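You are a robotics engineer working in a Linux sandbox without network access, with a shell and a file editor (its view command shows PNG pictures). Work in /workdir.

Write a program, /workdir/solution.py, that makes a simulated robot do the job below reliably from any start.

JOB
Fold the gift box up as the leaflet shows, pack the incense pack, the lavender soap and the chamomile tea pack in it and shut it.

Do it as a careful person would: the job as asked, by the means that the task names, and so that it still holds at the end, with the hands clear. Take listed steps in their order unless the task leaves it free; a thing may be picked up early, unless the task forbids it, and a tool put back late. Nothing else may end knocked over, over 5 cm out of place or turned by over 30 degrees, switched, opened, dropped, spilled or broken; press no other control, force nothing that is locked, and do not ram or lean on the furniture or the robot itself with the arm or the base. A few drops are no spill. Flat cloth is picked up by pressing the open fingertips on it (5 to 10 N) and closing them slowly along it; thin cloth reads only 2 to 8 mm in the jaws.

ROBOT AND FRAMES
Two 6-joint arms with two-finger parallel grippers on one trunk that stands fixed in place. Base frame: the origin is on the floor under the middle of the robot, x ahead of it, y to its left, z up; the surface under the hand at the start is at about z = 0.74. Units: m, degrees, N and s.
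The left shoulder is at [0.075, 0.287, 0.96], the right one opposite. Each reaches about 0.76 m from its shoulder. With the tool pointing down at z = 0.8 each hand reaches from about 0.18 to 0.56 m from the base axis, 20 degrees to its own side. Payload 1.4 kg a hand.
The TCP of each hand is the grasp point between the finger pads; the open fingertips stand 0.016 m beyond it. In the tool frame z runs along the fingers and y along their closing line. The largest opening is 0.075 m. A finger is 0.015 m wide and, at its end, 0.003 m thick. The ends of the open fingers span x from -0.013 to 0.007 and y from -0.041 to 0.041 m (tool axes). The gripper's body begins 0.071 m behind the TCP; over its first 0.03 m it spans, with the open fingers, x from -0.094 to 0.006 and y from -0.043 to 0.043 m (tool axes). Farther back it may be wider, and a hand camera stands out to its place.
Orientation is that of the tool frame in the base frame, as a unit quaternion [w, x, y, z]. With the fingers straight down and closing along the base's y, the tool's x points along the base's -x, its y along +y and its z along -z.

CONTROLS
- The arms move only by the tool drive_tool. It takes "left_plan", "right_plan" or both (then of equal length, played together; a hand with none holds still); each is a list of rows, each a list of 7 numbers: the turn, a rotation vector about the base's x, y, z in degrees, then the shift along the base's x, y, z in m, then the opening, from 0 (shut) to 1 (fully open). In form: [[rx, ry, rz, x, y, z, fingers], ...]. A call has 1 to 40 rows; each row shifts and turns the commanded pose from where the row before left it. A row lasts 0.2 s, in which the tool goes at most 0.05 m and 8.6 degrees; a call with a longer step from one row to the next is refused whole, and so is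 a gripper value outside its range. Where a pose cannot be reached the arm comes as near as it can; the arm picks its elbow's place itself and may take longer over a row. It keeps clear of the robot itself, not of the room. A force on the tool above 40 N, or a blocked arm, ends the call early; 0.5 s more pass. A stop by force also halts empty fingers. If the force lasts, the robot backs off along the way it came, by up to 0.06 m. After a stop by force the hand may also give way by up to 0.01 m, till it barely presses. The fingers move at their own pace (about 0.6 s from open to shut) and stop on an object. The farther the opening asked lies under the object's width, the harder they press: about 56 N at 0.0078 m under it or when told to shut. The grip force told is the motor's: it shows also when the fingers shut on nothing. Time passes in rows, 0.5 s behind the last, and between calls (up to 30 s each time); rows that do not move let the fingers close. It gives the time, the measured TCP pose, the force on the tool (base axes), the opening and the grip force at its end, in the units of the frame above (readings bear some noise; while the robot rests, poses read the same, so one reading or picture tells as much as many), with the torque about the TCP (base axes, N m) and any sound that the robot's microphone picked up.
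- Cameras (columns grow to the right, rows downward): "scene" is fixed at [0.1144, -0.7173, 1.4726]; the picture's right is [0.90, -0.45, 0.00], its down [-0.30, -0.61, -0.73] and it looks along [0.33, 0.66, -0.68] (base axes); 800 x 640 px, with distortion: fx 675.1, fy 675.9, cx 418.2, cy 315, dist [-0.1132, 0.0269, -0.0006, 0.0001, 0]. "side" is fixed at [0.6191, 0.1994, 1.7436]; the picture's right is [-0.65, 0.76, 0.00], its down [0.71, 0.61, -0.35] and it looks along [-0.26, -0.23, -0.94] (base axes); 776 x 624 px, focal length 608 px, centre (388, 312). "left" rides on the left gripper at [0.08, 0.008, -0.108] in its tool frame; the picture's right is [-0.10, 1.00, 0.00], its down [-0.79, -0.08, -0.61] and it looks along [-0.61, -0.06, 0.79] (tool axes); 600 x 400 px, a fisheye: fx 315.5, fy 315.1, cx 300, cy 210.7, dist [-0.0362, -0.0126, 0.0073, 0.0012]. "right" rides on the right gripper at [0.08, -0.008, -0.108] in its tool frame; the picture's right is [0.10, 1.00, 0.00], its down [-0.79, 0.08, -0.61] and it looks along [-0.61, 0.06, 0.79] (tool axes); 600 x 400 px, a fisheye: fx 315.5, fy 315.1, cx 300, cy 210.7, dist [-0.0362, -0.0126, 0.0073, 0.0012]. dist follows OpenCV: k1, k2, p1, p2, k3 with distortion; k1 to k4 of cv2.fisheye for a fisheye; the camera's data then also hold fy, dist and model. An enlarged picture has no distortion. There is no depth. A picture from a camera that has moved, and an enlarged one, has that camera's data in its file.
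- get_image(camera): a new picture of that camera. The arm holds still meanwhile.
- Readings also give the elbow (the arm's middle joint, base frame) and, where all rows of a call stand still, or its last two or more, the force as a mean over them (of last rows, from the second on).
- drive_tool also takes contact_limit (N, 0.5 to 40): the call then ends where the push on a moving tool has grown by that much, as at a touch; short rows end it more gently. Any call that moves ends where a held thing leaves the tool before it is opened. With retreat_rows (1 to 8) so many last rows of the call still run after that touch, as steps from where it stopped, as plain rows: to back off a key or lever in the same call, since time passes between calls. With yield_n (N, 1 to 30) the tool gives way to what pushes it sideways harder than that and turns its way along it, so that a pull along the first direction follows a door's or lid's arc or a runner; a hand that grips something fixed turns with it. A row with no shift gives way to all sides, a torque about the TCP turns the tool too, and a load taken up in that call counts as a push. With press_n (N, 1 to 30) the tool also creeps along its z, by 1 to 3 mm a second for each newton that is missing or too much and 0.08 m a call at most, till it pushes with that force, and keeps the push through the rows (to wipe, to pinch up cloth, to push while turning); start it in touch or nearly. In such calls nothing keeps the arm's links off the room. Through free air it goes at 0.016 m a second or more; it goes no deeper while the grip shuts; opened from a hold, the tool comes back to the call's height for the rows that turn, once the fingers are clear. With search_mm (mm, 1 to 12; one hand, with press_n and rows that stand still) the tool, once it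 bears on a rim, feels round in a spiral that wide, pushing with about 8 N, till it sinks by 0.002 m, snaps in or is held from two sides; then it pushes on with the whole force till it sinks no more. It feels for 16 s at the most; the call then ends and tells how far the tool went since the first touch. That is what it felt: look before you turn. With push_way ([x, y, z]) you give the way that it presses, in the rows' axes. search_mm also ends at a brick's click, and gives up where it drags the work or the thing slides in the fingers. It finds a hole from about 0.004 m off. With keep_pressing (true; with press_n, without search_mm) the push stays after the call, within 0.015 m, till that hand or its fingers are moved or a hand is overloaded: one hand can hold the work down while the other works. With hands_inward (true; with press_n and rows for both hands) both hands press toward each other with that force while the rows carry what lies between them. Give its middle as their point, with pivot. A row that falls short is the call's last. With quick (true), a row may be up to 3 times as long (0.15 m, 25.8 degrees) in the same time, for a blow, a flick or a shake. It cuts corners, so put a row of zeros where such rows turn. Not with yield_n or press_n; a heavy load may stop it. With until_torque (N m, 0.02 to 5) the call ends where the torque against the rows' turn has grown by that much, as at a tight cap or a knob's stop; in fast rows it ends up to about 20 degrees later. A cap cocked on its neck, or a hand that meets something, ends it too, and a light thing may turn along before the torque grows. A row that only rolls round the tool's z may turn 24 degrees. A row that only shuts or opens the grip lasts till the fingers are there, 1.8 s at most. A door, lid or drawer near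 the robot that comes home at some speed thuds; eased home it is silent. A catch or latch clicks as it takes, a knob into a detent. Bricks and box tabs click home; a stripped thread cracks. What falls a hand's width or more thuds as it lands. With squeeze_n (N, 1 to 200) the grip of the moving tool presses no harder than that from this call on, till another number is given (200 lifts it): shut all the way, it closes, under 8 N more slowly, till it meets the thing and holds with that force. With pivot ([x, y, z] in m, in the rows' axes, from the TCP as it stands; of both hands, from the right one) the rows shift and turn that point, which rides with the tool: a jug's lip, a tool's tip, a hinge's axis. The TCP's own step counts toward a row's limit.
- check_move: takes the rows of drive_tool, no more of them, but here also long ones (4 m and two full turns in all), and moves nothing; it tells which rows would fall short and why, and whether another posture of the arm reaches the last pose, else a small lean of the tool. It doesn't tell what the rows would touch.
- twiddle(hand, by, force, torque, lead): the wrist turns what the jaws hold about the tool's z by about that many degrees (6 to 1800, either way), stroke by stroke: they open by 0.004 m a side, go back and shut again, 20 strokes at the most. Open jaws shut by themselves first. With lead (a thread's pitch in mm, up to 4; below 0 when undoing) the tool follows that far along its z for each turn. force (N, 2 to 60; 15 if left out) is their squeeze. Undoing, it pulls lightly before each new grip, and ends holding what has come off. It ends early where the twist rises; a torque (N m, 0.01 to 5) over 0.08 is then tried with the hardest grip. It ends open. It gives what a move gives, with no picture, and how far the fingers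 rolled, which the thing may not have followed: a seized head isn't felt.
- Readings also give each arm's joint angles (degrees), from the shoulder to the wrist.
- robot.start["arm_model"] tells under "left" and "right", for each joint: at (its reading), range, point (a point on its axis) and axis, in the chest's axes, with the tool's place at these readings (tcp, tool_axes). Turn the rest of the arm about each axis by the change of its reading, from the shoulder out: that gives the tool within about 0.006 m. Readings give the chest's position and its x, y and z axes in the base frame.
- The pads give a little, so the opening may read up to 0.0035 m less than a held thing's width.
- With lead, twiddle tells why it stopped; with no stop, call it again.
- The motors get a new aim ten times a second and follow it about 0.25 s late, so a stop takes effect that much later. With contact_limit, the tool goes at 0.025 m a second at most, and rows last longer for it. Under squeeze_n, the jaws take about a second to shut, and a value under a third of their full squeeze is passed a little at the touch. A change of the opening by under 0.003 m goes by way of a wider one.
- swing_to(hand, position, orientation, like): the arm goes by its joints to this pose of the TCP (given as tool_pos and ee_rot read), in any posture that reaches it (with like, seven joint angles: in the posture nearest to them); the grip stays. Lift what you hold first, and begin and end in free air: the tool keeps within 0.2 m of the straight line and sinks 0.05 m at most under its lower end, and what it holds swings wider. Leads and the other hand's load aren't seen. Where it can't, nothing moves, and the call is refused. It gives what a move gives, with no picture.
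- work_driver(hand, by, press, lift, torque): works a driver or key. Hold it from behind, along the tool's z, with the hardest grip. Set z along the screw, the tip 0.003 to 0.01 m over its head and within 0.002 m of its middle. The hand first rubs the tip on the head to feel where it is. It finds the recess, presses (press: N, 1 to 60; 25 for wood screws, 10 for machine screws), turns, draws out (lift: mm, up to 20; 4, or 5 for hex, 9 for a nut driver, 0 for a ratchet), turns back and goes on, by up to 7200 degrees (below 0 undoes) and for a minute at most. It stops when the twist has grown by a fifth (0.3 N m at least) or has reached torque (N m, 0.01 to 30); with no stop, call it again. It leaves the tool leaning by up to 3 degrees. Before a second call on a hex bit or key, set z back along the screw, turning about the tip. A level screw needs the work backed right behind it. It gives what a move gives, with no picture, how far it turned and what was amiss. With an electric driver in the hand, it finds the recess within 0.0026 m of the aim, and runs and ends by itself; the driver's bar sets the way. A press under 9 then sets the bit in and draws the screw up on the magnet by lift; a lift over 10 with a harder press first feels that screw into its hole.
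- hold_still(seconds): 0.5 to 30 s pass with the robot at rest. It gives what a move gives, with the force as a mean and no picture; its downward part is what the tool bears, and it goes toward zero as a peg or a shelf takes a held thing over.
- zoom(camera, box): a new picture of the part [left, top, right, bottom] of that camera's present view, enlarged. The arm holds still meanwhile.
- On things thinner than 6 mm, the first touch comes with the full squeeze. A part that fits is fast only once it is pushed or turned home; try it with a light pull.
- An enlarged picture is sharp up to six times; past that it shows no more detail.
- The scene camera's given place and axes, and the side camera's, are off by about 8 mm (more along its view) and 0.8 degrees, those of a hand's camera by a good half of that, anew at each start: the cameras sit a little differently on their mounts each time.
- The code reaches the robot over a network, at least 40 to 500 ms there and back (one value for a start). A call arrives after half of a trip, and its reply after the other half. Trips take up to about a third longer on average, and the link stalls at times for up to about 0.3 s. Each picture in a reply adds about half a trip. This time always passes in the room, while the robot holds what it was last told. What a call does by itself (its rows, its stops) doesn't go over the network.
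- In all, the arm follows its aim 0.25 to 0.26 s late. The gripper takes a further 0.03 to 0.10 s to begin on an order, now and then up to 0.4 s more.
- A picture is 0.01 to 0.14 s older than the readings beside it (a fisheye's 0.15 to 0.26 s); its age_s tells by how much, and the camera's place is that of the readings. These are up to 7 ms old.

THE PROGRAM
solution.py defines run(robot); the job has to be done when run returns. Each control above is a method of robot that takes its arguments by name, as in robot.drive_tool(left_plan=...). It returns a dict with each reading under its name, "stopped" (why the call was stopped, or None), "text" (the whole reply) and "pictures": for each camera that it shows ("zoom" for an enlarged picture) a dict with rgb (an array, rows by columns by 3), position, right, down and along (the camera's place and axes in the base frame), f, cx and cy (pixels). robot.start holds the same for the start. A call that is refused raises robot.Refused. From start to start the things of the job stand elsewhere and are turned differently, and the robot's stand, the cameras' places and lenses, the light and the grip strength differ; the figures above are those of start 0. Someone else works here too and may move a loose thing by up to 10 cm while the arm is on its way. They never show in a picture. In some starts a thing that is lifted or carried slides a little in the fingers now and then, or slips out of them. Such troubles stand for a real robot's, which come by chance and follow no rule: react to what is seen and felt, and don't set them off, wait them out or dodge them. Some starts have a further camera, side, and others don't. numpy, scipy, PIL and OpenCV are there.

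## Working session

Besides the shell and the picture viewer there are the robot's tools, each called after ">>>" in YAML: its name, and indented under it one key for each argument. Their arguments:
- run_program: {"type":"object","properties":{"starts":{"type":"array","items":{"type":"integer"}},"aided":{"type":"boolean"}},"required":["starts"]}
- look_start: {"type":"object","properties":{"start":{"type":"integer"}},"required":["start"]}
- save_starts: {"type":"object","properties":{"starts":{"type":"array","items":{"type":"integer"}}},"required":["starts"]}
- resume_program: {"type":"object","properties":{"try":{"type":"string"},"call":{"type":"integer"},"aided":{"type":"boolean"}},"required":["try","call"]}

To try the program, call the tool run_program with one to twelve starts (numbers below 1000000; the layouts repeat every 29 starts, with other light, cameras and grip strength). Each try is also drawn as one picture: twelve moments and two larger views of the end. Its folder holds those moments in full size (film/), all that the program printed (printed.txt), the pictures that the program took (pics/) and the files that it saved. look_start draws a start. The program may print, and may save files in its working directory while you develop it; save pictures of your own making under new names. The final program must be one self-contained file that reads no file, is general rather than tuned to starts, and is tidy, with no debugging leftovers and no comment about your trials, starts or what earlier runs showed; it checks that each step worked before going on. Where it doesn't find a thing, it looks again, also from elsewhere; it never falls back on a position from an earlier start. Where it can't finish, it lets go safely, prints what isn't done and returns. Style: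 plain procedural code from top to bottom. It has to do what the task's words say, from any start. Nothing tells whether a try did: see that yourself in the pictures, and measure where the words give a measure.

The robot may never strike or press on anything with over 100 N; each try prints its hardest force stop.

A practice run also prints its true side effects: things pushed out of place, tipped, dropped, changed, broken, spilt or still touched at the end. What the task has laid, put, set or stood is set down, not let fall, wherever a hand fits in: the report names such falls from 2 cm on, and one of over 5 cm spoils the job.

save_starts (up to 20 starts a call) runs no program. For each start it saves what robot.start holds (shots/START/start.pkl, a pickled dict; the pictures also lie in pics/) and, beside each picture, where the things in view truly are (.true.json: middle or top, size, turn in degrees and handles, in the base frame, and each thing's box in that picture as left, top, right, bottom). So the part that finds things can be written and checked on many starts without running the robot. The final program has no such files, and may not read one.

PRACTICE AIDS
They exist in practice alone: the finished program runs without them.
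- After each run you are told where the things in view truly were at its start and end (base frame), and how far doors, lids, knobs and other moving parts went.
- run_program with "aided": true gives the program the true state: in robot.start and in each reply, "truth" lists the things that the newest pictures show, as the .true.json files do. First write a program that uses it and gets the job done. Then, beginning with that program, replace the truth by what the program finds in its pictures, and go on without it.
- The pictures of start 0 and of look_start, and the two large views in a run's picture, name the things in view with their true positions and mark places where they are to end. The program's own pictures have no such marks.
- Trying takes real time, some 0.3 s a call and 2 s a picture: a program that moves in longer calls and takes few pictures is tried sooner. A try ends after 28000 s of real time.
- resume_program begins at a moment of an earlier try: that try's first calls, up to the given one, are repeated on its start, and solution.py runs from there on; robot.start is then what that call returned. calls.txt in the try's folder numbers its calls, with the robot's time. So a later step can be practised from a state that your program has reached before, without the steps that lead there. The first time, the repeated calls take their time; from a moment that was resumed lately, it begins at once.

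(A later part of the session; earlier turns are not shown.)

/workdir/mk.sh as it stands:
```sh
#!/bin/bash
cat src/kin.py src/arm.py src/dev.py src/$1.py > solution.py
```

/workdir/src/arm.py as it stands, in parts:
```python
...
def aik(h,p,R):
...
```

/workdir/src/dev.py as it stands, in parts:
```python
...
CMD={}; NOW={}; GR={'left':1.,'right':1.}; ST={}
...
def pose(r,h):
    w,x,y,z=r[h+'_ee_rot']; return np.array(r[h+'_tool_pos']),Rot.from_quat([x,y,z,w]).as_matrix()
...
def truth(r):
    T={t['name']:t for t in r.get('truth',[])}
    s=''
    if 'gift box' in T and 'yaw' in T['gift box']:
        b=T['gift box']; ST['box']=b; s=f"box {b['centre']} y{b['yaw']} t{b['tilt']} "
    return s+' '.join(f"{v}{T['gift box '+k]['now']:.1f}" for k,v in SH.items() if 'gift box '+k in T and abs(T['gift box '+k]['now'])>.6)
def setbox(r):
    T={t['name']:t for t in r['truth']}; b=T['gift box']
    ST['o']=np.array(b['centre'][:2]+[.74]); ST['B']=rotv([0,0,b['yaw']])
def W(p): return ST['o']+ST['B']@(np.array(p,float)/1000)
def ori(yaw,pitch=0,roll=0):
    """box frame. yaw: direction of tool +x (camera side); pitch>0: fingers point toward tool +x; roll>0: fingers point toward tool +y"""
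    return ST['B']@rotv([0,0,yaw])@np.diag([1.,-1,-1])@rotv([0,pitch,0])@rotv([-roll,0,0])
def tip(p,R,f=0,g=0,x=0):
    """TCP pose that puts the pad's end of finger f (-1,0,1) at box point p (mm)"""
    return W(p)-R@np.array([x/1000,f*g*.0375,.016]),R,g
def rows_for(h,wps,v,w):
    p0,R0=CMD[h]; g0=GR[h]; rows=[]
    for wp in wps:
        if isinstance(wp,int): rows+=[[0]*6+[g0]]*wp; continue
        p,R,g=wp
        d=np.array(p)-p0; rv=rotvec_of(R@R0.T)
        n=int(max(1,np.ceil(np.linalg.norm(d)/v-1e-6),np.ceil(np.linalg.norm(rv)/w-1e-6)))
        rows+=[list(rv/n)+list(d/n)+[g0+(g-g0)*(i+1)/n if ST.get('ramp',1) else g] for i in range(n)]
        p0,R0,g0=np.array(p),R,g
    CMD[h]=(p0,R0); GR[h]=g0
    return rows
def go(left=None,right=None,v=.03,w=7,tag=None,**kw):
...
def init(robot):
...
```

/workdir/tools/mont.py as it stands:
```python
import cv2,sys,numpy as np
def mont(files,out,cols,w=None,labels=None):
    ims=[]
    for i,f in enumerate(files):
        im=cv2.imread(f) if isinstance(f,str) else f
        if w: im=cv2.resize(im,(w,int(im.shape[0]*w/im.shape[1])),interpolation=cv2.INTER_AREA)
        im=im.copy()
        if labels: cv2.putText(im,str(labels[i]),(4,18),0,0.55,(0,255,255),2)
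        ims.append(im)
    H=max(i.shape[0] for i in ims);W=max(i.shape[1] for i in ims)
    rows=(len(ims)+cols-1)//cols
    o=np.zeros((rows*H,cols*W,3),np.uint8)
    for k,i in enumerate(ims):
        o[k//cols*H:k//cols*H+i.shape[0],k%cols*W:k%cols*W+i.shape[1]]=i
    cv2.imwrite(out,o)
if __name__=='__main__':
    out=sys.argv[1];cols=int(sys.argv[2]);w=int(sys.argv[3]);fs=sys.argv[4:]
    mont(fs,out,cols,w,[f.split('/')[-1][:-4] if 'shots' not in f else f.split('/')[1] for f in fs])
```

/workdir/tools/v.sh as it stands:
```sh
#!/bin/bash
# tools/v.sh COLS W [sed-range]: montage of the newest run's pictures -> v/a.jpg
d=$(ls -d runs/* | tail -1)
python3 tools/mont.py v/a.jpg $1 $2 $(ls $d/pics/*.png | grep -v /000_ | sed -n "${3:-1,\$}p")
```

View /workdir/v/a.jpg

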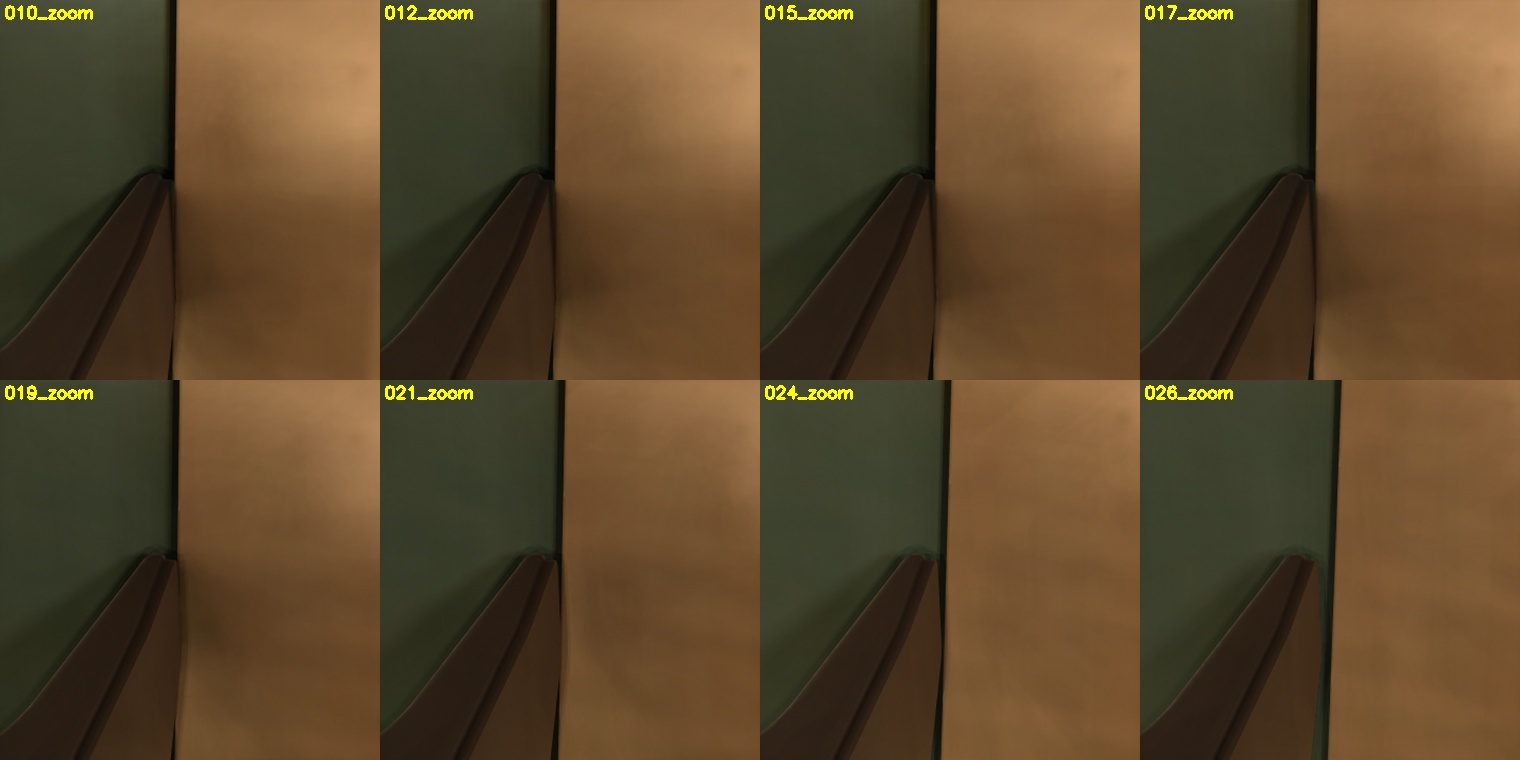

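```bash
cd /workdir && cat > src/e4.py <<'EOF'
def run(robot):
    init(robot)
    go(left=[tip([-100,350,200],ori(180),g=1)],right=[tip([50,-120,100],ori(220),g=1)])
    R=ori(180,0,2); X=-112; yi=-66
    go(right=[tip([X,yi,60],R,1,1),tip([X,yi,14],R,1,1),1],squeeze_n=200)
    robot.zoom(camera='right',box=[170,100,420,260])
    r=go(right=[tip([X,yi,-26],R,1,1),2],v=.008,tag='down')
    robot.zoom(camera='right',box=[170,100,420,260])
    r=go(right=[(CMD['right'][0],R,0),5],squeeze_n=4,tag='sq'); w=r['right_grip_width']*1000
    robot.zoom(camera='right',box=[170,100,420,260])
    for a in(3,8,15,22,30,40,50):
        R=ori(180,0,-a)
        r=go(right=[(tip([X,yi-2,-26],R,1,w/75)[0],R,0)],v=.015,w=3,tag=f'rot{a}'); w=r['right_grip_width']*1000
    robot.zoom(camera='right',box=[170,100,420,260])
    go(right=[tip([X,yi,-10],R,1,1),3],tag='open')
    r=robot.hold_still(seconds=10); print(truth(r))
EOF
./mk.sh e4; python3 tools/dry.py 8
```

```text
call 14 rot40    +1:  joints (-2, 'right', 3, [42.0, 76.0, 53.0, 90.0, 124.0, 55.0])
call 16 rot50    +1:  joints (0, 'right', 0, [41.0, 72.0, 59.0, 88.0, 125.0, 54.0])
dry ok
```

>>> run_program:
  starts: [8]
  aided: true

```text
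start 8: the program ran to its end; ended at 38 s after 17 calls; force stops 0; side effects: gift box left side is still touched; picture: runs/025_start8/film.png
truly, at the start (base frame, m): gift box middle [0.466, -0.063, 0.741], turned 0.0 degrees; incense pack middle [0.674, -0.307, 0.75], turned -110.0 degrees; gift box inside top [0.466, -0.062, 0.743], turned 0.0 degrees; lavender soap middle [0.602, 0.245, 0.75], turned -53.0 degrees; chamomile tea pack middle [0.407, 0.349, 0.75], turned 97.0 degrees; gift box left lid wing middle [0.361, 0.146, 0.741], turned to 0.0 degrees (shut 90.0, open 0.0); gift box left back ear middle [0.35, 0.042, 0.741], turned to 0.0 degrees (shut 90.0, open 0.0); gift box left front ear middle [0.35, -0.171, 0.741], turned to -0.0 degrees (shut 90.0, open 0.0); gift box left side middle [0.35, -0.063, 0.741], turned to 0.0 degrees (shut 90.0, open 0.0); gift box lid middle [0.466, 0.143, 0.741], turned to 0.0 degrees (shut 90.0, open 0.0); gift box back wall middle [0.466, 0.042, 0.741], turned to -0.0 degrees (shut 90.0, open 0.0); gift box lid flap middle [0.466, 0.239, 0.741], turned to 0.0 degrees (shut 90.0, open 0.0); gift box front wall middle [0.465, -0.169, 0.741], turned to -0.0 degrees (shut 90.0, open 0.0); gift box wall top middle [0.465, -0.196, 0.741], turned to -0.0 degrees (shut 90.0, open 0.0); gift box inner wall middle [0.465, -0.223, 0.741], turned to 0.0 degrees (shut 90.0, open 0.0); gift box right lid wing middle [0.571, 0.146, 0.741], turned to 0.0 degrees (shut 90.0, open 0.0)
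truly, at the end (base frame, m): gift box middle [0.467, -0.064, 0.742], turned 1.0 degrees; incense pack middle [0.674, -0.307, 0.75], turned -110.0 degrees; gift box inside top [0.467, -0.062, 0.743], turned 1.0 degrees; lavender soap middle [0.602, 0.245, 0.75], turned -53.0 degrees; chamomile tea pack middle [0.407, 0.349, 0.75], turned 97.0 degrees; gift box left front ear middle [0.354, -0.174, 0.747], turned to 11.9 degrees (shut 90.0, open 0.0); gift box left side middle [0.351, -0.067, 0.741], turned to -0.1 degrees (shut 90.0, open 0.0); gift box front wall middle [0.469, -0.17, 0.742], turned to 0.2 degrees (shut 90.0, open 0.0); gift box wall top middle [0.47, -0.197, 0.742], turned to -0.0 degrees (shut 90.0, open 0.0); gift box inner wall middle [0.471, -0.224, 0.742], turned to -0.0 degrees (shut 90.0, open 0.0); gift box left back ear middle [0.349, 0.038, 0.742], turned to 0.0 degrees (shut 90.0, open 0.0); gift box back wall middle [0.464, 0.042, 0.742], turned to -0.1 degrees (shut 90.0, open 0.0); gift box right front ear middle [0.585, -0.169, 0.742], turned to 0.2 degrees (shut 90.0, open 0.0); gift box lid flap middle [0.46, 0.238, 0.742], turned to 0.0 degrees (shut 90.0, open 0.0); gift box right side middle [0.583, -0.061, 0.742], turned to 0.0 degrees (shut 90.0, open 0.0); gift box left lid wing middle [0.356, 0.143, 0.742], turned to 0.0 degrees (shut 90.0, open 0.0)
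truly, parts that move: gift box left lid wing turns from 90 (shut) to 0 (open) degrees: 0 at the start, 0 to 0 on the way, 0 at the end; gift box left back ear turns from 90 (shut) to 0 (open) degrees: 0 at the start, 0 to 0 on the way, 0 at the end; gift box left front ear turns from 90 (shut) to 0 (open) degrees: -0 at the start, -0 to 28.1 on the way, 11.9 at the end; gift box left side turns from 90 (shut) to 0 (open) degrees: 0 at the start, -0.1 to 0 on the way, -0.1 at the end; gift box lid turns from 90 (shut) to 0 (open) degrees: 0 at the start, 0 to 0 on the way, 0 at the end; gift box back wall turns from 90 (shut) to 0 (open) degrees: -0 at the start, -0.1 to -0 on the way, -0.1 at the end; gift box lid flap turns from 90 (shut) to 0 (open) degrees: 0 at the start, 0 to 0 on the way, 0 at the end; gift box front wall turns from 90 (shut) to 0 (open) degrees: -0 at the start, -0 to 0.2 on the way, 0.2 at the end
down     r e[ 0.2 -0.3 27.5] a0 F[-3.5 -2.7 16.8] T[-6. -2.  6.] w75.0 g0 z[1.5, -1.1] | box [0.466, -0.063, 0.742] y0.0 t0  
sq       r e[ 0.5 -0.6 27.5] a1 F[-0.3 -1.7 18.2] T[-14.   3.   2.] w69.9 g5 z[1.5, -1.0] | box [0.466, -0.065, 0.742] y0.0 t0  
rot3     r e[ 0.6 -1.3 26.8] a1 F[-1.5 -5.4 15.9] T[ 70. -11.   3.] w69.3 g5 z[1.5, 3.7] | box [0.466, -0.065, 0.742] y0.0 t0 LF4.4 
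rot8     r e[ 0.9 -1.7 28. ] a1 F[-0.8 -4.8 15.8] T[57. -7. -8.] w69.3 g3 z[2.5, 11.2] | box [0.466, -0.065, 0.742] y0.0 t0 LF10.9 
rot15    r e[ 0.7 -1.8 29. ] a1 F[-1.2 -2.4 15.9] T[ 52.   0. -12.] w66.6 g8 z[3.5, 20.4] | box [0.466, -0.064, 0.742] y0.0 t0 LF19.3 
rot22    r e[ 0.7 -2.4 31. ] a1 F[-0.9 -2.  13.9] T[ 43. -10. -15.] w66.1 g4 z[4.9, 30.1] | box [0.466, -0.064, 0.742] y0.0 t0 LF28.1 
rot30    r e[ 2.1  0.4 28.2] a1 F[ 0.4  0.7 11.8] T[22.  1. -7.] w47.2 g0 z[6.9, 30.7] | box [0.466, -0.065, 0.742] y0.0 t0 LF11.9 
rot40    r e[ 3.3  0.1 24.1] a2 F[3.4 5.5 5.8] T[-1.  2. -3.] w10.2 g0 z[10.1, 16.8] | box [0.466, -0.068, 0.742] y1.0 t0 LF11.9 
rot50    r e[ 2.6 -9.4 31.7] a5 F[2.5 0.1 7.4] T[-4.  3.  1.] w0.1 g32 z[10.4, 10.5] | box [0.465, -0.068, 0.742] y1.0 t0 LF11.9 
open     r e[  4.6 -11.4  21.8] a6 F[3.8 1.1 4.8] T[ 3. -7.  6.] w73.9 g0 z[11.5, 71.4] | box [0.467, -0.064, 0.742] y1.0 t0 LF11.9 
box [0.467, -0.064, 0.742] y1.0 t0 LF11.9
```

```bash
cd /workdir && tools/v.sh 4 380
```

```text
(no output)
```

View /workdir/v/a.jpg

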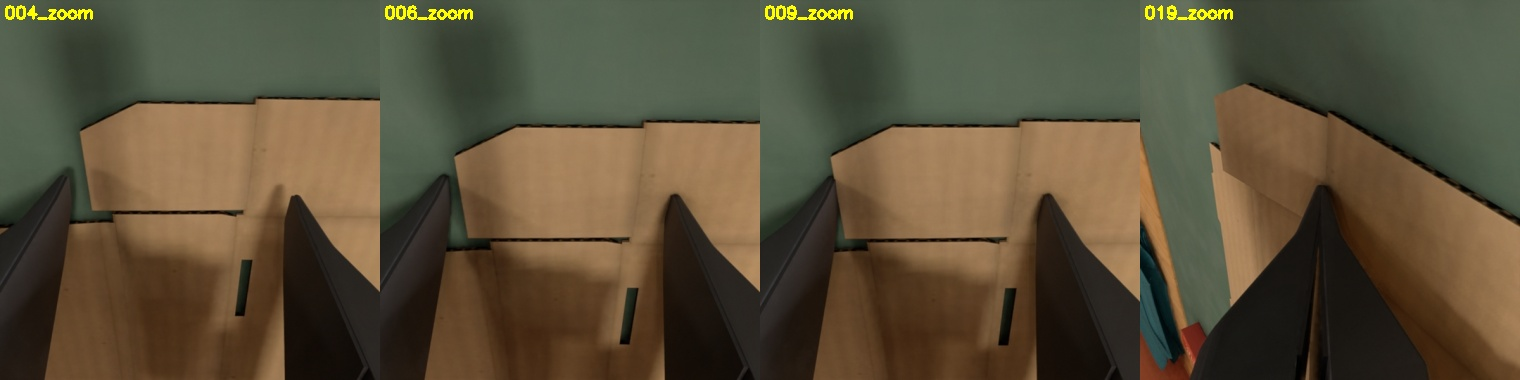

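```bash
cd /workdir
cat > src/e4.py <<'EOF'
def run(robot):
    init(robot)
    R=ori(270,0,-2)
    go(left=[tip([-150,350,200],ori(180),g=1)],right=[tip([-150,-120,130],ori(200),g=1)])
    xi=-66
    go(right=[tip([xi,-20,60],R,-1,1),tip([xi,-20,12],R,-1,1),2])
    go(right=[tip([xi,-20,-27],R,-1,1),2],v=.008,tag='down')
    r=go(right=[(CMD['right'][0],R,0),5],squeeze_n=7,tag='sq'); w=r['right_grip_width']*1000
    for a in(3,8,13,18,24):
        R=ori(270,0,a)
        r=go(right=[(tip([xi-2,-20,-28],R,-1,w/75)[0],R,0)],v=.015,w=3,tag=f'rot{a}'); w=r['right_grip_width']*1000
    go(right=[tip([xi-3,-20,-15],R,-1,1),3],tag='open')
    r=robot.hold_still(seconds=10); print(truth(r))
EOF
python3 - <<'EOF'
s=open('/workdir/src/dev.py').read()
s=s.replace("if ST.get('ramp',1) else g","if ST.get('ramp',1) and g>0 else g")
open('/workdir/src/dev.py','w').write(s)
EOF
./mk.sh e4; python3 tools/dry.py 8
```

```text
dry ok
```

>>> run_program:
  starts: [8]
  aided: true

```text
start 8: the program ran to its end; ended at 34 s after 11 calls; force stops 0; side effects: gift box is still touched; picture: runs/026_start8/film.png
truly, at the start (base frame, m): gift box middle [0.466, -0.063, 0.741], turned 0.0 degrees; incense pack middle [0.674, -0.307, 0.75], turned -110.0 degrees; gift box inside top [0.466, -0.062, 0.743], turned 0.0 degrees; lavender soap middle [0.602, 0.245, 0.75], turned -53.0 degrees; chamomile tea pack middle [0.407, 0.349, 0.75], turned 97.0 degrees; gift box left lid wing middle [0.361, 0.146, 0.741], turned to 0.0 degrees (shut 90.0, open 0.0); gift box left back ear middle [0.35, 0.042, 0.741], turned to 0.0 degrees (shut 90.0, open 0.0); gift box left front ear middle [0.35, -0.171, 0.741], turned to -0.0 degrees (shut 90.0, open 0.0);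 gift box left side middle [0.35, -0.063, 0.741], turned to 0.0 degrees (shut 90.0, open 0.0); gift box lid middle [0.466, 0.143, 0.741], turned to 0.0 degrees (shut 90.0, open 0.0); gift box back wall middle [0.466, 0.042, 0.741], turned to -0.0 degrees (shut 90.0, open 0.0); gift box lid flap middle [0.466, 0.239, 0.741], turned to 0.0 degrees (shut 90.0, open 0.0); gift box front wall middle [0.465, -0.169, 0.741], turned to -0.0 degrees (shut 90.0, open 0.0); gift box wall top middle [0.465, -0.196, 0.741], turned to -0.0 degrees (shut 90.0, open 0.0); gift box inner wall middle [0.465, -0.223, 0.741], turned to 0.0 degrees (shut 90.0, open 0.0); gift box right lid wing middle [0.571, 0.146, 0.741], turned to 0.0 degrees (shut 90.0, open 0.0)
truly, at the end (base frame, m): gift box middle [0.461, -0.063, 0.741], turned -1.0 degrees; incense pack middle [0.674, -0.307, 0.75], turned -110.0 degrees; gift box inside top [0.461, -0.061, 0.743], turned -1.0 degrees; lavender soap middle [0.602, 0.245, 0.75], turned -53.0 degrees; chamomile tea pack middle [0.407, 0.349, 0.75], turned 97.0 degrees; gift box left side middle [0.345, -0.061, 0.742], turned to 0.5 degrees (shut 90.0, open 0.0); gift box left front ear middle [0.344, -0.168, 0.742], turned to 0.0 degrees (shut 90.0, open 0.0); gift box left back ear middle [0.347, 0.044, 0.742], turned to 0.0 degrees (shut 90.0, open 0.0); gift box front wall middle [0.459, -0.168, 0.742], turned to 0.1 degrees (shut 90.0, open 0.0); gift box wall top middle [0.459, -0.196, 0.742], turned to -0.0 degrees (shut 90.0, open 0.0); gift box back wall middle [0.463, 0.043, 0.741], turned to 0.0 degrees (shut 90.0, open 0.0); gift box inner wall middle [0.458, -0.223, 0.742], turned to -0.0 degrees (shut 90.0, open 0.0); gift box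 right side middle [0.577, -0.065, 0.742], turned to -0.0 degrees (shut 90.0, open 0.0); gift box left lid wing middle [0.359, 0.148, 0.742], turned to 0.0 degrees (shut 90.0, open 0.0); gift box right front ear middle [0.575, -0.172, 0.742], turned to -0.0 degrees (shut 90.0, open 0.0); gift box lid middle [0.464, 0.144, 0.742], turned to -0.0 degrees (shut 90.0, open 0.0)
truly, parts that move: gift box left lid wing turns from 90 (shut) to 0 (open) degrees: 0 at the start, 0 to 0 on the way, 0 at the end; gift box left back ear turns from 90 (shut) to 0 (open) degrees: 0 at the start, 0 to 0 on the way, 0 at the end; gift box left front ear turns from 90 (shut) to 0 (open) degrees: -0 at the start, -0 to -0 on the way, 0 at the end; gift box left side turns from 90 (shut) to 0 (open) degrees: 0 at the start, 0 to 6 on the way, 0.5 at the end; gift box lid turns from 90 (shut) to 0 (open) degrees: 0 at the start, 0 to 0 on the way, -0 at the end; gift box back wall turns from 90 (shut) to 0 (open) degrees: -0 at the start, -0 to -0 on the way, 0 at the end; gift box lid flap turns from 90 (shut) to 0 (open) degrees: 0 at the start, 0 to 0 on the way, 0 at the end; gift box front wall turns from 90 (shut) to 0 (open) degrees: -0 at the start, -0 to 0.1 on the way, 0.1 at the end
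down     r e[ 0.9  0.2 30.4] a0 F[-2.8 -3.1 16. ] T[ 7. 61.  6.] w75.0 g0 z[0.8, 3.4] | box [0.466, -0.063, 0.741] y0.0 t0  
sq       r e[-2.2  0.1 29.9] a1 F[-2.1 -0.9 16.2] T[14. 28.  7.] w63.5 g6 z[0.8, 2.5] | box [0.464, -0.063, 0.741] y0.0 t0  
rot3     r e[-6.1  0.4 30.5] a2 F[-6.3  0.3 15. ] T[  4. -45.  11.] w61.1 g14 z[6.0, 2.2] | box [0.464, -0.063, 0.741] y0.0 t0 LS6.0 
rot8     r e[ 1.7  0.5 29. ] a1 F[ 0.1  2.6 13.2] T[ -1. -24. -11.] w35.5 g0 z[7.6, 2.9] | box [0.464, -0.063, 0.741] y-1.0 t0  
rot13    r e[-1.6 -0.3 28.9] a1 F[-0.4  0.7 10.1] T[  2. -11.  -6.] w12.5 g0 z[6.4, 3.5] | box [0.462, -0.063, 0.741] y-1.0 t0  
rot18    r e[-8.3 -0.8 30.1] a2 F[-6.7 -2.5  9.6] T[ 3. -6.  2.] w0.3 g0 z[4.2, 4.1] | box [0.461, -0.063, 0.741] y-1.0 t0  
rot24    r e[-13.4  -1.   32.4] a4 F[-2.9 -0.2  8.5] T[ 1.  7. -5.] w0.2 g0 z[4.9, 4.8] | box [0.461, -0.063, 0.741] y-1.0 t0  
open     r e[-11.1   1.2  20.7] a3 F[1.4 2.5 5.9] T[ 9. -9.  5.] w74.5 g0 z[38.2, 4.5] | box [0.461, -0.063, 0.741] y-1.0 t0  
box [0.461, -0.063, 0.741] y-1.0 t0
```

```bash
cd /workdir && cat > src/e4.py <<'EOF'
def trial(w1,w2,wr):
    robot=ST['robot']; setbox(ST['r']); print('--',w1,w2,wr)
    R=ori(270,0,-1.5); xi=-62
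    go(right=[tip([xi,-20,30],R,-1,1),tip([xi,-20,12],R,-1,1),2])
    go(right=[tip([xi,-20,-29],R,-1,1),2],v=.008,tag='down')
    go(right=[tip([xi-(75-w1)*.7,-20,-29],R,-1,w1/75)],v=.0007,tag='close')
    R=ori(270,0,25)
    go(right=[tip([xi-(75-w2)*.7,-20,-29],R,-1,w2/75)],v=.01,w=wr,tag='roll')
    r=go(right=[tip([xi-(75-w2)*.7,-20,-8],R,-1,1),3],tag='open')
    go(right=[tip([xi,-20,50],ori(270,0,10),-1,1),tip([xi,-20,50],ori(270),-1,1)])
    return [t['now'] for t in r['truth'] if t['name']=='gift box left side'][0]>6
def run(robot):
    init(robot)
    go(left=[tip([-150,350,200],ori(180),g=1)],right=[tip([-150,-120,130],ori(200),g=1)])
    for a in((64,52,2),(64,48,2),(64,52,6),(60,50,4)):
        if trial(*a): break
EOF
./mk.sh e4; python3 tools/dry.py 8
```

```text
dry ok
```

>>> run_program:
  starts: [8]
  aided: true

```text
start 8: the program ran to its end; ended at 50 s after 25 calls; force stops 0; side effects: none; picture: runs/027_start8/film.png
truly, at the start (base frame, m): gift box middle [0.466, -0.063, 0.741], turned 0.0 degrees; incense pack middle [0.674, -0.307, 0.75], turned -110.0 degrees; gift box inside top [0.466, -0.062, 0.743], turned 0.0 degrees; lavender soap middle [0.602, 0.245, 0.75], turned -53.0 degrees; chamomile tea pack middle [0.407, 0.349, 0.75], turned 97.0 degrees; gift box left lid wing middle [0.361, 0.146, 0.741], turned to 0.0 degrees (shut 90.0, open 0.0); gift box left back ear middle [0.35, 0.042, 0.741], turned to 0.0 degrees (shut 90.0, open 0.0); gift box left front ear middle [0.35, -0.171, 0.741], turned to -0.0 degrees (shut 90.0, open 0.0); gift box left side middle [0.35, -0.063, 0.741], turned to 0.0 degrees (shut 90.0, open 0.0); gift box lid middle [0.466, 0.143, 0.741], turned to 0.0 degrees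 (shut 90.0, open 0.0); gift box back wall middle [0.466, 0.042, 0.741], turned to -0.0 degrees (shut 90.0, open 0.0); gift box lid flap middle [0.466, 0.239, 0.741], turned to 0.0 degrees (shut 90.0, open 0.0); gift box front wall middle [0.465, -0.169, 0.741], turned to -0.0 degrees (shut 90.0, open 0.0); gift box wall top middle [0.465, -0.196, 0.741], turned to -0.0 degrees (shut 90.0, open 0.0); gift box inner wall middle [0.465, -0.223, 0.741], turned to 0.0 degrees (shut 90.0, open 0.0); gift box right lid wing middle [0.571, 0.146, 0.741], turned to 0.0 degrees (shut 90.0, open 0.0)
truly, at the end (base frame, m): gift box middle [0.473, -0.062, 0.742], turned 0.0 degrees; incense pack middle [0.674, -0.307, 0.75], turned -110.0 degrees; gift box inside top [0.473, -0.06, 0.743], turned 0.0 degrees; lavender soap middle [0.602, 0.245, 0.75], turned -53.0 degrees; chamomile tea pack middle [0.407, 0.349, 0.75], turned 97.0 degrees; gift box left side middle [0.357, -0.062, 0.742], turned to 1.6 degrees (shut 90.0, open 0.0); gift box left front ear middle [0.357, -0.169, 0.742], turned to 0.3 degrees (shut 90.0, open 0.0); gift box left back ear middle [0.357, 0.044, 0.742], turned to 0.4 degrees (shut 90.0, open 0.0); gift box front wall middle [0.473, -0.167, 0.742], turned to 0.2 degrees (shut 90.0, open 0.0); gift box wall top middle [0.473, -0.195, 0.742], turned to -0.0 degrees (shut 90.0, open 0.0); gift box back wall middle [0.472, 0.044, 0.742], turned to -0.0 degrees (shut 90.0, open 0.0); gift box inner wall middle [0.473, -0.222, 0.742], turned to -0.0 degrees (shut 90.0, open 0.0); gift box right side middle [0.588, -0.062, 0.742], turned to 0.0 degrees (shut 90.0, open 0.0); gift box left lid wing middle [0.367, 0.148, 0.742], turned to 0.0 degrees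 (shut 90.0, open 0.0); gift box right front ear middle [0.588, -0.169, 0.742], turned to 0.1 degrees (shut 90.0, open 0.0); gift box lid middle [0.472, 0.145, 0.741], turned to 0.0 degrees (shut 90.0, open 0.0)
truly, parts that move: gift box left lid wing turns from 90 (shut) to 0 (open) degrees: 0 at the start, 0 to 0 on the way, 0 at the end; gift box left back ear turns from 90 (shut) to 0 (open) degrees: 0 at the start, 0 to 0.4 on the way, 0.4 at the end; gift box left front ear turns from 90 (shut) to 0 (open) degrees: -0 at the start, -0 to 0.3 on the way, 0.3 at the end; gift box left side turns from 90 (shut) to 0 (open) degrees: 0 at the start, -0.2 to 1.6 on the way, 1.6 at the end; gift box lid turns from 90 (shut) to 0 (open) degrees: 0 at the start, -0.1 to 0 on the way, 0 at the end; gift box back wall turns from 90 (shut) to 0 (open) degrees: -0 at the start, -0.1 to 0.1 on the way, -0 at the end; gift box lid flap turns from 90 (shut) to 0 (open) degrees: 0 at the start, 0 to 0 on the way, 0 at the end; gift box front wall turns from 90 (shut) to 0 (open) degrees: -0 at the start, -0 to 0.2 on the way, 0.2 at the end
-- 64 52 2
down     r e[ 2.2  0.3 34.3] a0 F[-2.5 -2.7 17.3] T[12. 65.  6.] w75.0 g0 z[3.3, 5.3] | box [0.466, -0.063, 0.742] y0.0 t0  
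close    r e[ 0.3  0.4 33.4] a1 F[ 0.4  0.5 17.5] T[ 6. 66.  0.] w63.8 g0 z[3.0, 4.2] | box [0.466, -0.063, 0.742] y0.0 t0  
roll     r e[ 4.6  1.  32.1] a2 F[-0.5  0.8 11.6] T[  0. -29.   1.] w51.4 g0 z[24.0, 3.8] | box [0.465, -0.063, 0.741] y0.0 t0  
open     r e[ 3.2  1.  12.8] a1 F[3.5 1.3 4. ] T[  1. -13.  -8.] w75.2 g0 z[35.9, 5.1] | box [0.464, -0.063, 0.741] y0.0 t0  
-- 64 48 2
down     r e[-0.3  0.3 31.2] a0 F[-3.  -1.1 17. ] T[ 1. 61. -1.] w75.3 g0 z[0.2, 2.2] | box [0.464, -0.063, 0.741] y0.0 t0  
close    r e[-0.5  0.6 31.2] a1 F[-1.5  1.  17.4] T[13. 31. -1.] w64.3 g4 z[0.5, 2.3] | box [0.466, -0.063, 0.741] y0.0 t0  
roll     r e[ 5.5  1.1 32.2] a2 F[-0.4 -0.2 12. ] T[  3. -29.   0.] w48.5 g0 z[22.6, 3.6] | box [0.465, -0.063, 0.741] y-1.0 t0  
open     r e[ 4.4  1.3 12.1] a1 F[3.6 2.7 6.3] T[  3. -20.  -4.] w75.0 g0 z[34.9, 4.7] | box [0.465, -0.063, 0.741] y-1.0 t0  
-- 64 52 6
down     r e[ 0.5  0.8 31.6] a0 F[-3.7 -3.2 16.6] T[ 4.  59.1  0. ] w75.0 g0 z[0.6, 2.6] | box [0.465, -0.063, 0.742] y-1.0 t0  
close    r e[ 0.   1.1 31.2] a1 F[-0.5  0.8 17. ] T[ 9.3 40.2  5. ] w64.8 g3 z[0.6, 2.2] | box [0.466, -0.063, 0.741] y0.0 t0  
roll     r e[-0.1  3.  32.3] a1 F[-2.5  1.3 18.9] T[ 25.8 -44.6  15. ] w51.5 g0 z[24.8, 3.6] | box [0.469, -0.062, 0.741] y0.0 t0 LS1.0 
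open     r e[-0.1  2.3 12.9] a1 F[2.3 1.2 4.6] T[  4.3 -17.9   2. ] w74.1 g0 z[36.3, 5.1] | box [0.469, -0.062, 0.741] y0.0 t0 LS1.0 
-- 60 50 4
down     r e[-0.5  0.6 31.3] a0 F[-5.6 -3.4 16.2] T[ 8. 21.  0.] w74.4 g0 z[0.5, 2.1] | box [0.469, -0.062, 0.741] y0.0 t0 LS1.0 
close    r e[-1.7  1.6 31.3] a1 F[-1.7  0.  17.3] T[16. 27.  7.] w60.9 g4 z[0.7, 2.3] | box [0.47, -0.062, 0.741] y0.0 t0 LS1.1 
roll     r e[ 2.2  1.9 32.4] a1 F[ 1.   1.9 11.8] T[  4. -27.   3.] w49.3 g0 z[24.0, 3.8] | box [0.473, -0.061, 0.741] y0.0 t0 LS1.6 
open     r e[ 0.7  1.8 13.2] a1 F[2.4 2.1 5.3] T[  2. -11.  -2.] w75.0 g0 z[36.7, 5.2] | box [0.472, -0.061, 0.741] y0.0 t0 LS1.6
```

```bash
cd /workdir && cut -c1-150 runs/025_start8/calls.txt
```

```text
1 2.6 s drive_tool
2 5.1 s drive_tool
3 5.3 s zoom
4 7.4 s drive_tool
5 7.6 s zoom
6 14.6 s drive_tool
7 14.7 s zoom
8 15.9 s drive_tool
9 17.0 s drive_tool
10 18.8 s drive_tool
11 20.1 s drive_tool
12 22.0 s drive_tool
13 24.1 s drive_tool
14 25.6 s drive_tool
15 25.8 s zoom
16 27.6 s drive_tool
17 38.3 s hold_still
```

```bash
cd /workdir && cat >> src/dev.py <<'EOF'
def sync(h,dz=.04):
    r=go(**{h:[(CMD[h][0]+[0,0,dz],CMD[h][1],GR[h]),3]}); CMD[h]=pose(r,h); setbox(r)
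def ang(name):
    return {t['name']:t for t in ST['r']['truth']}.get('gift box '+name,{}).get('now',np.nan)
EOF
cat > src/e5.py <<'EOF'
X=-115
def at(a,r,g,dz=0):
    R=ori(180,0,90-a); c,s=np.cos(np.radians(a)),np.sin(np.radians(a))
    return W([X,-78.3-r*c,1.4+r*s+dz]),R,g
def run(robot):
    init(robot); sync('right',.06)
    R=ori(180,0,45); g=.5
    go(right=[tip([X,-160,60],ori(180),-1,g),tip([X,-155,20],R,-1,g),tip([X,-150,4],R,-1,g),1],squeeze_n=200,tag='pre')
    robot.zoom(camera='right',box=[170,100,420,260])
    go(right=[tip([X,-124,3],R,-1,g),1],v=.005,tag='under')
    robot.zoom(camera='right',box=[170,100,420,260])
    go(right=[at(45,62,.3),at(45,62,0),4],v=.005,tag='pinch')
    robot.zoom(camera='right',box=[170,100,420,260])
    go(right=[at(60,62,0,-6),at(75,62,0,-8),at(90,62,0,-8),1],tag='to90')
    go(right=[at(80,62,.5,0),3],tag='open')
    setbox(ST['r'])
    go(right=[at(ang('left front ear'),45,.5),2],tag='deep')
    for a,dwell in((90,0),(90,25),(110,0),(110,25),(125,0)):
        setbox(ST['r']); a0=ang('left front ear')
        go(right=[at(a0,45,.5),at(a0,45,0),3])
        go(right=[at(a,45,0,-8),2],tag=f'to{a}')
        if dwell: robot.hold_still(seconds=dwell)
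        go(right=[at(a-15,45,.5),3],tag=f'open{dwell}')
    r=robot.hold_still(seconds=30); print(truth(r))
EOF
./mk.sh e5; python3 tools/dry.py 8
```

```text
call 1  +1:  joints (-12, 'right', 1, [30.0, 19.0, 61.0, 100.0, 90.0, 30.0])
call 2 >> +1:  joints (-4, 'right', 0, [29.0, 16.0, 71.0, 92.0, 90.0, 28.0])
call 10 open     +1:  joints (-19, 'right', 11, [-9.0, 87.0, 76.0, 107.0, 9.0, -90.0])
call 11 deep     +1:  joints (-19, 'right', 0, [-9.0, 87.0, 76.0, 107.0, 9.0, -90.0])
call 14 open0    +1:  joints (-19, 'right', 10, [-9.0, 87.0, 76.0, 107.0, 9.0, -90.0])
call 18 open25   +1:  joints (-19, 'right', 10, [-9.0, 87.0, 76.0, 107.0, 9.0, -90.0])
call 21 open0    +1:  joints (-19, 'right', 13, [-9.0, 87.0, 76.0, 107.0, 9.0, -90.0])
call 25 open25   +1:  joints (-19, 'right', 13, [-9.0, 87.0, 76.0, 107.0, 9.0, -90.0])
dry ok
```

>>> resume_program:
  try: "runs/025_start8"
  call: 17
  aided: true

```text
start 8: the program ran to its end; ended at 183 s after 30 calls; force stops 0; side effects: none; picture: runs/028_start8/film.png
truly, at the start (base frame, m): gift box middle [0.466, -0.063, 0.741], turned 0.0 degrees; incense pack middle [0.674, -0.307, 0.75], turned -110.0 degrees; gift box inside top [0.466, -0.062, 0.743], turned 0.0 degrees; lavender soap middle [0.602, 0.245, 0.75], turned -53.0 degrees; chamomile tea pack middle [0.407, 0.349, 0.75], turned 97.0 degrees; gift box left lid wing middle [0.361, 0.146, 0.741], turned to 0.0 degrees (shut 90.0, open 0.0); gift box left back ear middle [0.35, 0.042, 0.741], turned to 0.0 degrees (shut 90.0, open 0.0); gift box left front ear middle [0.35, -0.171, 0.741], turned to -0.0 degrees (shut 90.0, open 0.0); gift box left side middle [0.35, -0.063, 0.741], turned to 0.0 degrees (shut 90.0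, open 0.0); gift box lid middle [0.466, 0.143, 0.741], turned to 0.0 degrees (shut 90.0, open 0.0); gift box back wall middle [0.466, 0.042, 0.741], turned to -0.0 degrees (shut 90.0, open 0.0); gift box lid flap middle [0.466, 0.239, 0.741], turned to 0.0 degrees (shut 90.0, open 0.0); gift box front wall middle [0.465, -0.169, 0.741], turned to -0.0 degrees (shut 90.0, open 0.0); gift box wall top middle [0.465, -0.196, 0.741], turned to -0.0 degrees (shut 90.0, open 0.0); gift box inner wall middle [0.465, -0.223, 0.741], turned to 0.0 degrees (shut 90.0, open 0.0); gift box right lid wing middle [0.571, 0.146, 0.741], turned to 0.0 degrees (shut 90.0, open 0.0)
truly, at the end (base frame, m): gift box middle [0.493, -0.064, 0.742], turned 5.0 degrees; incense pack middle [0.674, -0.307, 0.75], turned -110.0 degrees; gift box inside top [0.493, -0.062, 0.743], turned 5.0 degrees; lavender soap middle [0.602, 0.245, 0.75], turned -53.0 degrees; chamomile tea pack middle [0.407, 0.349, 0.75], turned 97.0 degrees; gift box left front ear middle [0.387, -0.181, 0.742], turned to 0.1 degrees (shut 90.0, open 0.0); gift box left side middle [0.378, -0.074, 0.742], turned to -0.0 degrees (shut 90.0, open 0.0); gift box front wall middle [0.502, -0.169, 0.742], turned to 0.0 degrees (shut 90.0, open 0.0); gift box wall top middle [0.504, -0.197, 0.742], turned to -0.0 degrees (shut 90.0, open 0.0); gift box inner wall middle [0.507, -0.223, 0.742], turned to 0.0 degrees (shut 90.0, open 0.0); gift box left back ear middle [0.369, 0.031, 0.742], turned to 0.1 degrees (shut 90.0, open 0.0); gift box back wall middle [0.484, 0.042, 0.742], turned to -0.0 degrees (shut 90.0, open 0.0); gift box right front ear middle [0.617, -0.161, 0.742], turned to 0.0 degrees (shut 90.0, open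 0.0); gift box lid flap middle [0.467, 0.237, 0.742], turned to 0.0 degrees (shut 90.0, open 0.0); gift box right side middle [0.608, -0.054, 0.742], turned to 0.2 degrees (shut 90.0, open 0.0); gift box left lid wing middle [0.37, 0.136, 0.742], turned to 0.1 degrees (shut 90.0, open 0.0)
truly, parts that move: gift box left lid wing turns from 90 (shut) to 0 (open) degrees: 0 at the start, 0 to 0.1 on the way, 0.1 at the end; gift box left back ear turns from 90 (shut) to 0 (open) degrees: 0 at the start, 0 to 0.1 on the way, 0.1 at the end; gift box left front ear turns from 90 (shut) to 0 (open) degrees: -0 at the start, -0 to 0.3 on the way, 0.1 at the end; gift box left side turns from 90 (shut) to 0 (open) degrees: 0 at the start, 0 to 0.2 on the way, -0 at the end; gift box lid turns from 90 (shut) to 0 (open) degrees: 0 at the start, 0 to 0 on the way, 0 at the end; gift box back wall turns from 90 (shut) to 0 (open) degrees: -0 at the start, -0 to -0 on the way, -0 at the end; gift box lid flap turns from 90 (shut) to 0 (open) degrees: 0 at the start, 0 to 0 on the way, 0 at the end; gift box front wall turns from 90 (shut) to 0 (open) degrees: -0 at the start, -0 to 0.1 on the way, 0 at the end
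ow the measured one ['right(row 11: joint 4 at its end (1 is at the shoulder); short by 0.004 m and 4.0 degrees)']
  >> hardest press of base, trunk or arm so far: 43 N
  >> stops so far: 2
to90     r e[ 5.5 -1.2 -7.1] a3 F[-1.4 -0.8 -0.3] T[0.1 4.  2. ] w0.0 g40 z[15.3, 15.3] | box [0.475, -0.072, 0.742] y2.0 t0  
  >> hardest press of base, trunk or arm so far: 43 N
  >> stops so far: 2
open25   r e[  5.2  -1.5 -11.3] a2 F[ 1.9  0.1 -1.2] T[-1.8  6.1 -2. ] w37.0 g0 z[22.8, 13.5] | box [0.475, -0.072, 0.742] y2.0 t0  
STOPPED stopped in row 11 (right hand): the arm was blocked; the commanded pose is now the measured one ['right(row 11: joint 4 at its end (1 is at the shoulder); short by 0.004 m and 5.0 degrees)']
  >> hardest press of base, trunk or arm so far: 43 N
  >> stops so far: 3
to110    r e[-2.2  0.4 -1.9] a0 F[-0.4 -2.2  0.2] T[ 0.1  3.  -2. ] w0.0 g40 z[18.8, 18.8] | box [0.481, -0.069, 0.742] y3.0 t0  
  >> hardest press of base, trunk or arm so far: 43 N
  >> stops so far: 3
open0    r e[-1.  -0.4 -4.5] a1 F[ 1.2  1.5 -1.4] T[-0.1 -4.  -1. ] w37.6 g0 z[23.9, 27.6] | box [0.481, -0.069, 0.742] y3.0 t0  
STOPPED stopped in row 15 (right hand): the arm was blocked (forearm on something outside); the commanded pose is now the measured one ['right(row 14: joint 4 at its end (1 is at the shoulder); short by 0.004 m and 5.0 degrees)']
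  >> the right forearm leant on something, up to 5 N
  >> hardest press of base, trunk or arm so far: 43 N
  >> stops so far: 4
to110    r e[ 1.7  0.1 -3.9] a1 F[ 2.9  1.2 -1.1] T[-1.9  1.1  3. ] w0.0 g40 z[16.7, 16.7] | box [0.487, -0.066, 0.742] y4.0 t0  
  >> hardest press of base, trunk or arm so far: 43 N
  >> stops so far: 4
open25   r e[ 0.9 -0.9 -6.2] a1 F[ 1.7  0.4 -0.9] T[-3.  -0.8 -2. ] w37.4 g0 z[22.4, 25.7] | box [0.487, -0.066, 0.742] y4.0 t0  
STOPPED stopped in row 15 (right hand): the arm was blocked (forearm on something outside); the commanded pose is now the measured one ['right(row 14: joint 4 at its end (1 is at the shoulder); short by 0.006 m and 6.0 degrees)']
  >> hardest press of base, trunk or arm so far: 43 N
  >> stops so far: 5
to125    r e[ 1.9 -2.5 -1.6] a1 F[-1.4 -1.2  0.5] T[-1.   0.1  1. ] w0.0 g35 z[15.5, 15.5] | box [0.493, -0.064, 0.742] y5.0 t0  
  >> hardest press of base, trunk or arm so far: 43 N
  >> stops so far: 5
open0    r e[ 0.4 -3.5 -5.3] a0 F[ 1.1  1.2 -0.9] T[ 0.  0. -2.] w37.4 g0 z[16.9, 29.8] | box [0.493, -0.064, 0.742] y5.0 t0  
box [0.493, -0.064, 0.742] y5.0 t0
```

```bash
cd /workdir
cat > /tmp/r1.py <<'EOF'
import sys; sys.path.insert(0,'/workdir/tools')
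from col import *
from scipy.spatial.transform import Rotation as Rot
def rotv(v): return Rot.from_rotvec(np.radians(v)).as_matrix()
def ori(yaw,pitch=0,roll=0): return rotv([0,0,yaw])@np.diag([1.,-1,-1])@rotv([0,pitch,0])@rotv([-roll,0,0])
# right hand, tip on table at (x,y); max tilt of fingers toward -x (about y), for sideways leans phi
for byaw in(0,-20,20):
  print('box yaw',byaw)
  for y in(-.25,-.15,-.05,.05):
    s=f'y{y:5.2f} '
    for x in(.22,.28,.34,.40,.46):
        out=[]
        for phi in(0,-20,-40):
            best=-99
            for t in range(-20,70,2):
                R=rotv([0,0,byaw])@rotv([0,t,0])@ori(270,phi)
                p=np.array([x,y,.745])-R@[0,0,.016]
                q,m=aik('right',p,R)
                if m>4: best=t
            out.append(best)
        s+=f' x{x:.2f}:{out}'
    print(s)
EOF
python3 /tmp/r1.py
```

```text
box yaw 0
y-0.25  x0.22:[64, 64, 66] x0.28:[52, 54, 54] x0.34:[42, 44, 44] x0.40:[32, 34, 34] x0.46:[22, 24, 24]
y-0.15  x0.22:[58, 64, 68] x0.28:[48, 54, 60] x0.34:[38, 44, 50] x0.40:[28, 34, 40] x0.46:[18, 24, 28]
y-0.05  x0.22:[52, 62, 68] x0.28:[40, 52, 64] x0.34:[30, 42, 54] x0.40:[20, 32, 42] x0.46:[8, 20, 30]
y 0.05  x0.22:[40, 60, 68] x0.28:[28, 48, 68] x0.34:[16, 36, 54] x0.40:[2, 20, 38] x0.46:[-12, 6, 22]
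box yaw -20
y-0.25  x0.22:[66, 68, 68] x0.28:[54, 60, 64] x0.34:[44, 50, 56] x0.40:[34, 40, 46] x0.46:[24, 30, 38]
y-0.15  x0.22:[66, 68, 68] x0.28:[54, 64, 68] x0.34:[44, 54, 66] x0.40:[32, 44, 56] x0.46:[20, 32, 46]
y-0.05  x0.22:[64, 68, 68] x0.28:[52, 68, 68] x0.34:[38, 58, 68] x0.40:[26, 44, 64] x0.46:[8, 30, 50]
y 0.05  x0.22:[58, 68, 68] x0.28:[42, 68, 68] x0.34:[24, 56, 68] x0.40:[0, 36, 68] x0.46:[-99, 16, 46]
box yaw 20
y-0.25  x0.22:[64, 62, 60] x0.28:[52, 50, 46] x0.34:[44, 40, 34] x0.40:[34, 30, 22] x0.46:[24, 20, -99]
y-0.15  x0.22:[54, 58, 60] x0.28:[46, 48, 48] x0.34:[36, 38, 38] x0.40:[28, 28, 26] x0.46:[20, 18, 16]
y-0.05  x0.22:[44, 52, 58] x0.28:[36, 42, 48] x0.34:[28, 32, 38] x0.40:[20, 24, 26] x0.46:[10, 14, 16]
y 0.05  x0.22:[30, 44, 56] x0.28:[22, 34, 46] x0.34:[14, 24, 34] x0.40:[4, 14, 22] x0.46:[-6, 2, 8]
```

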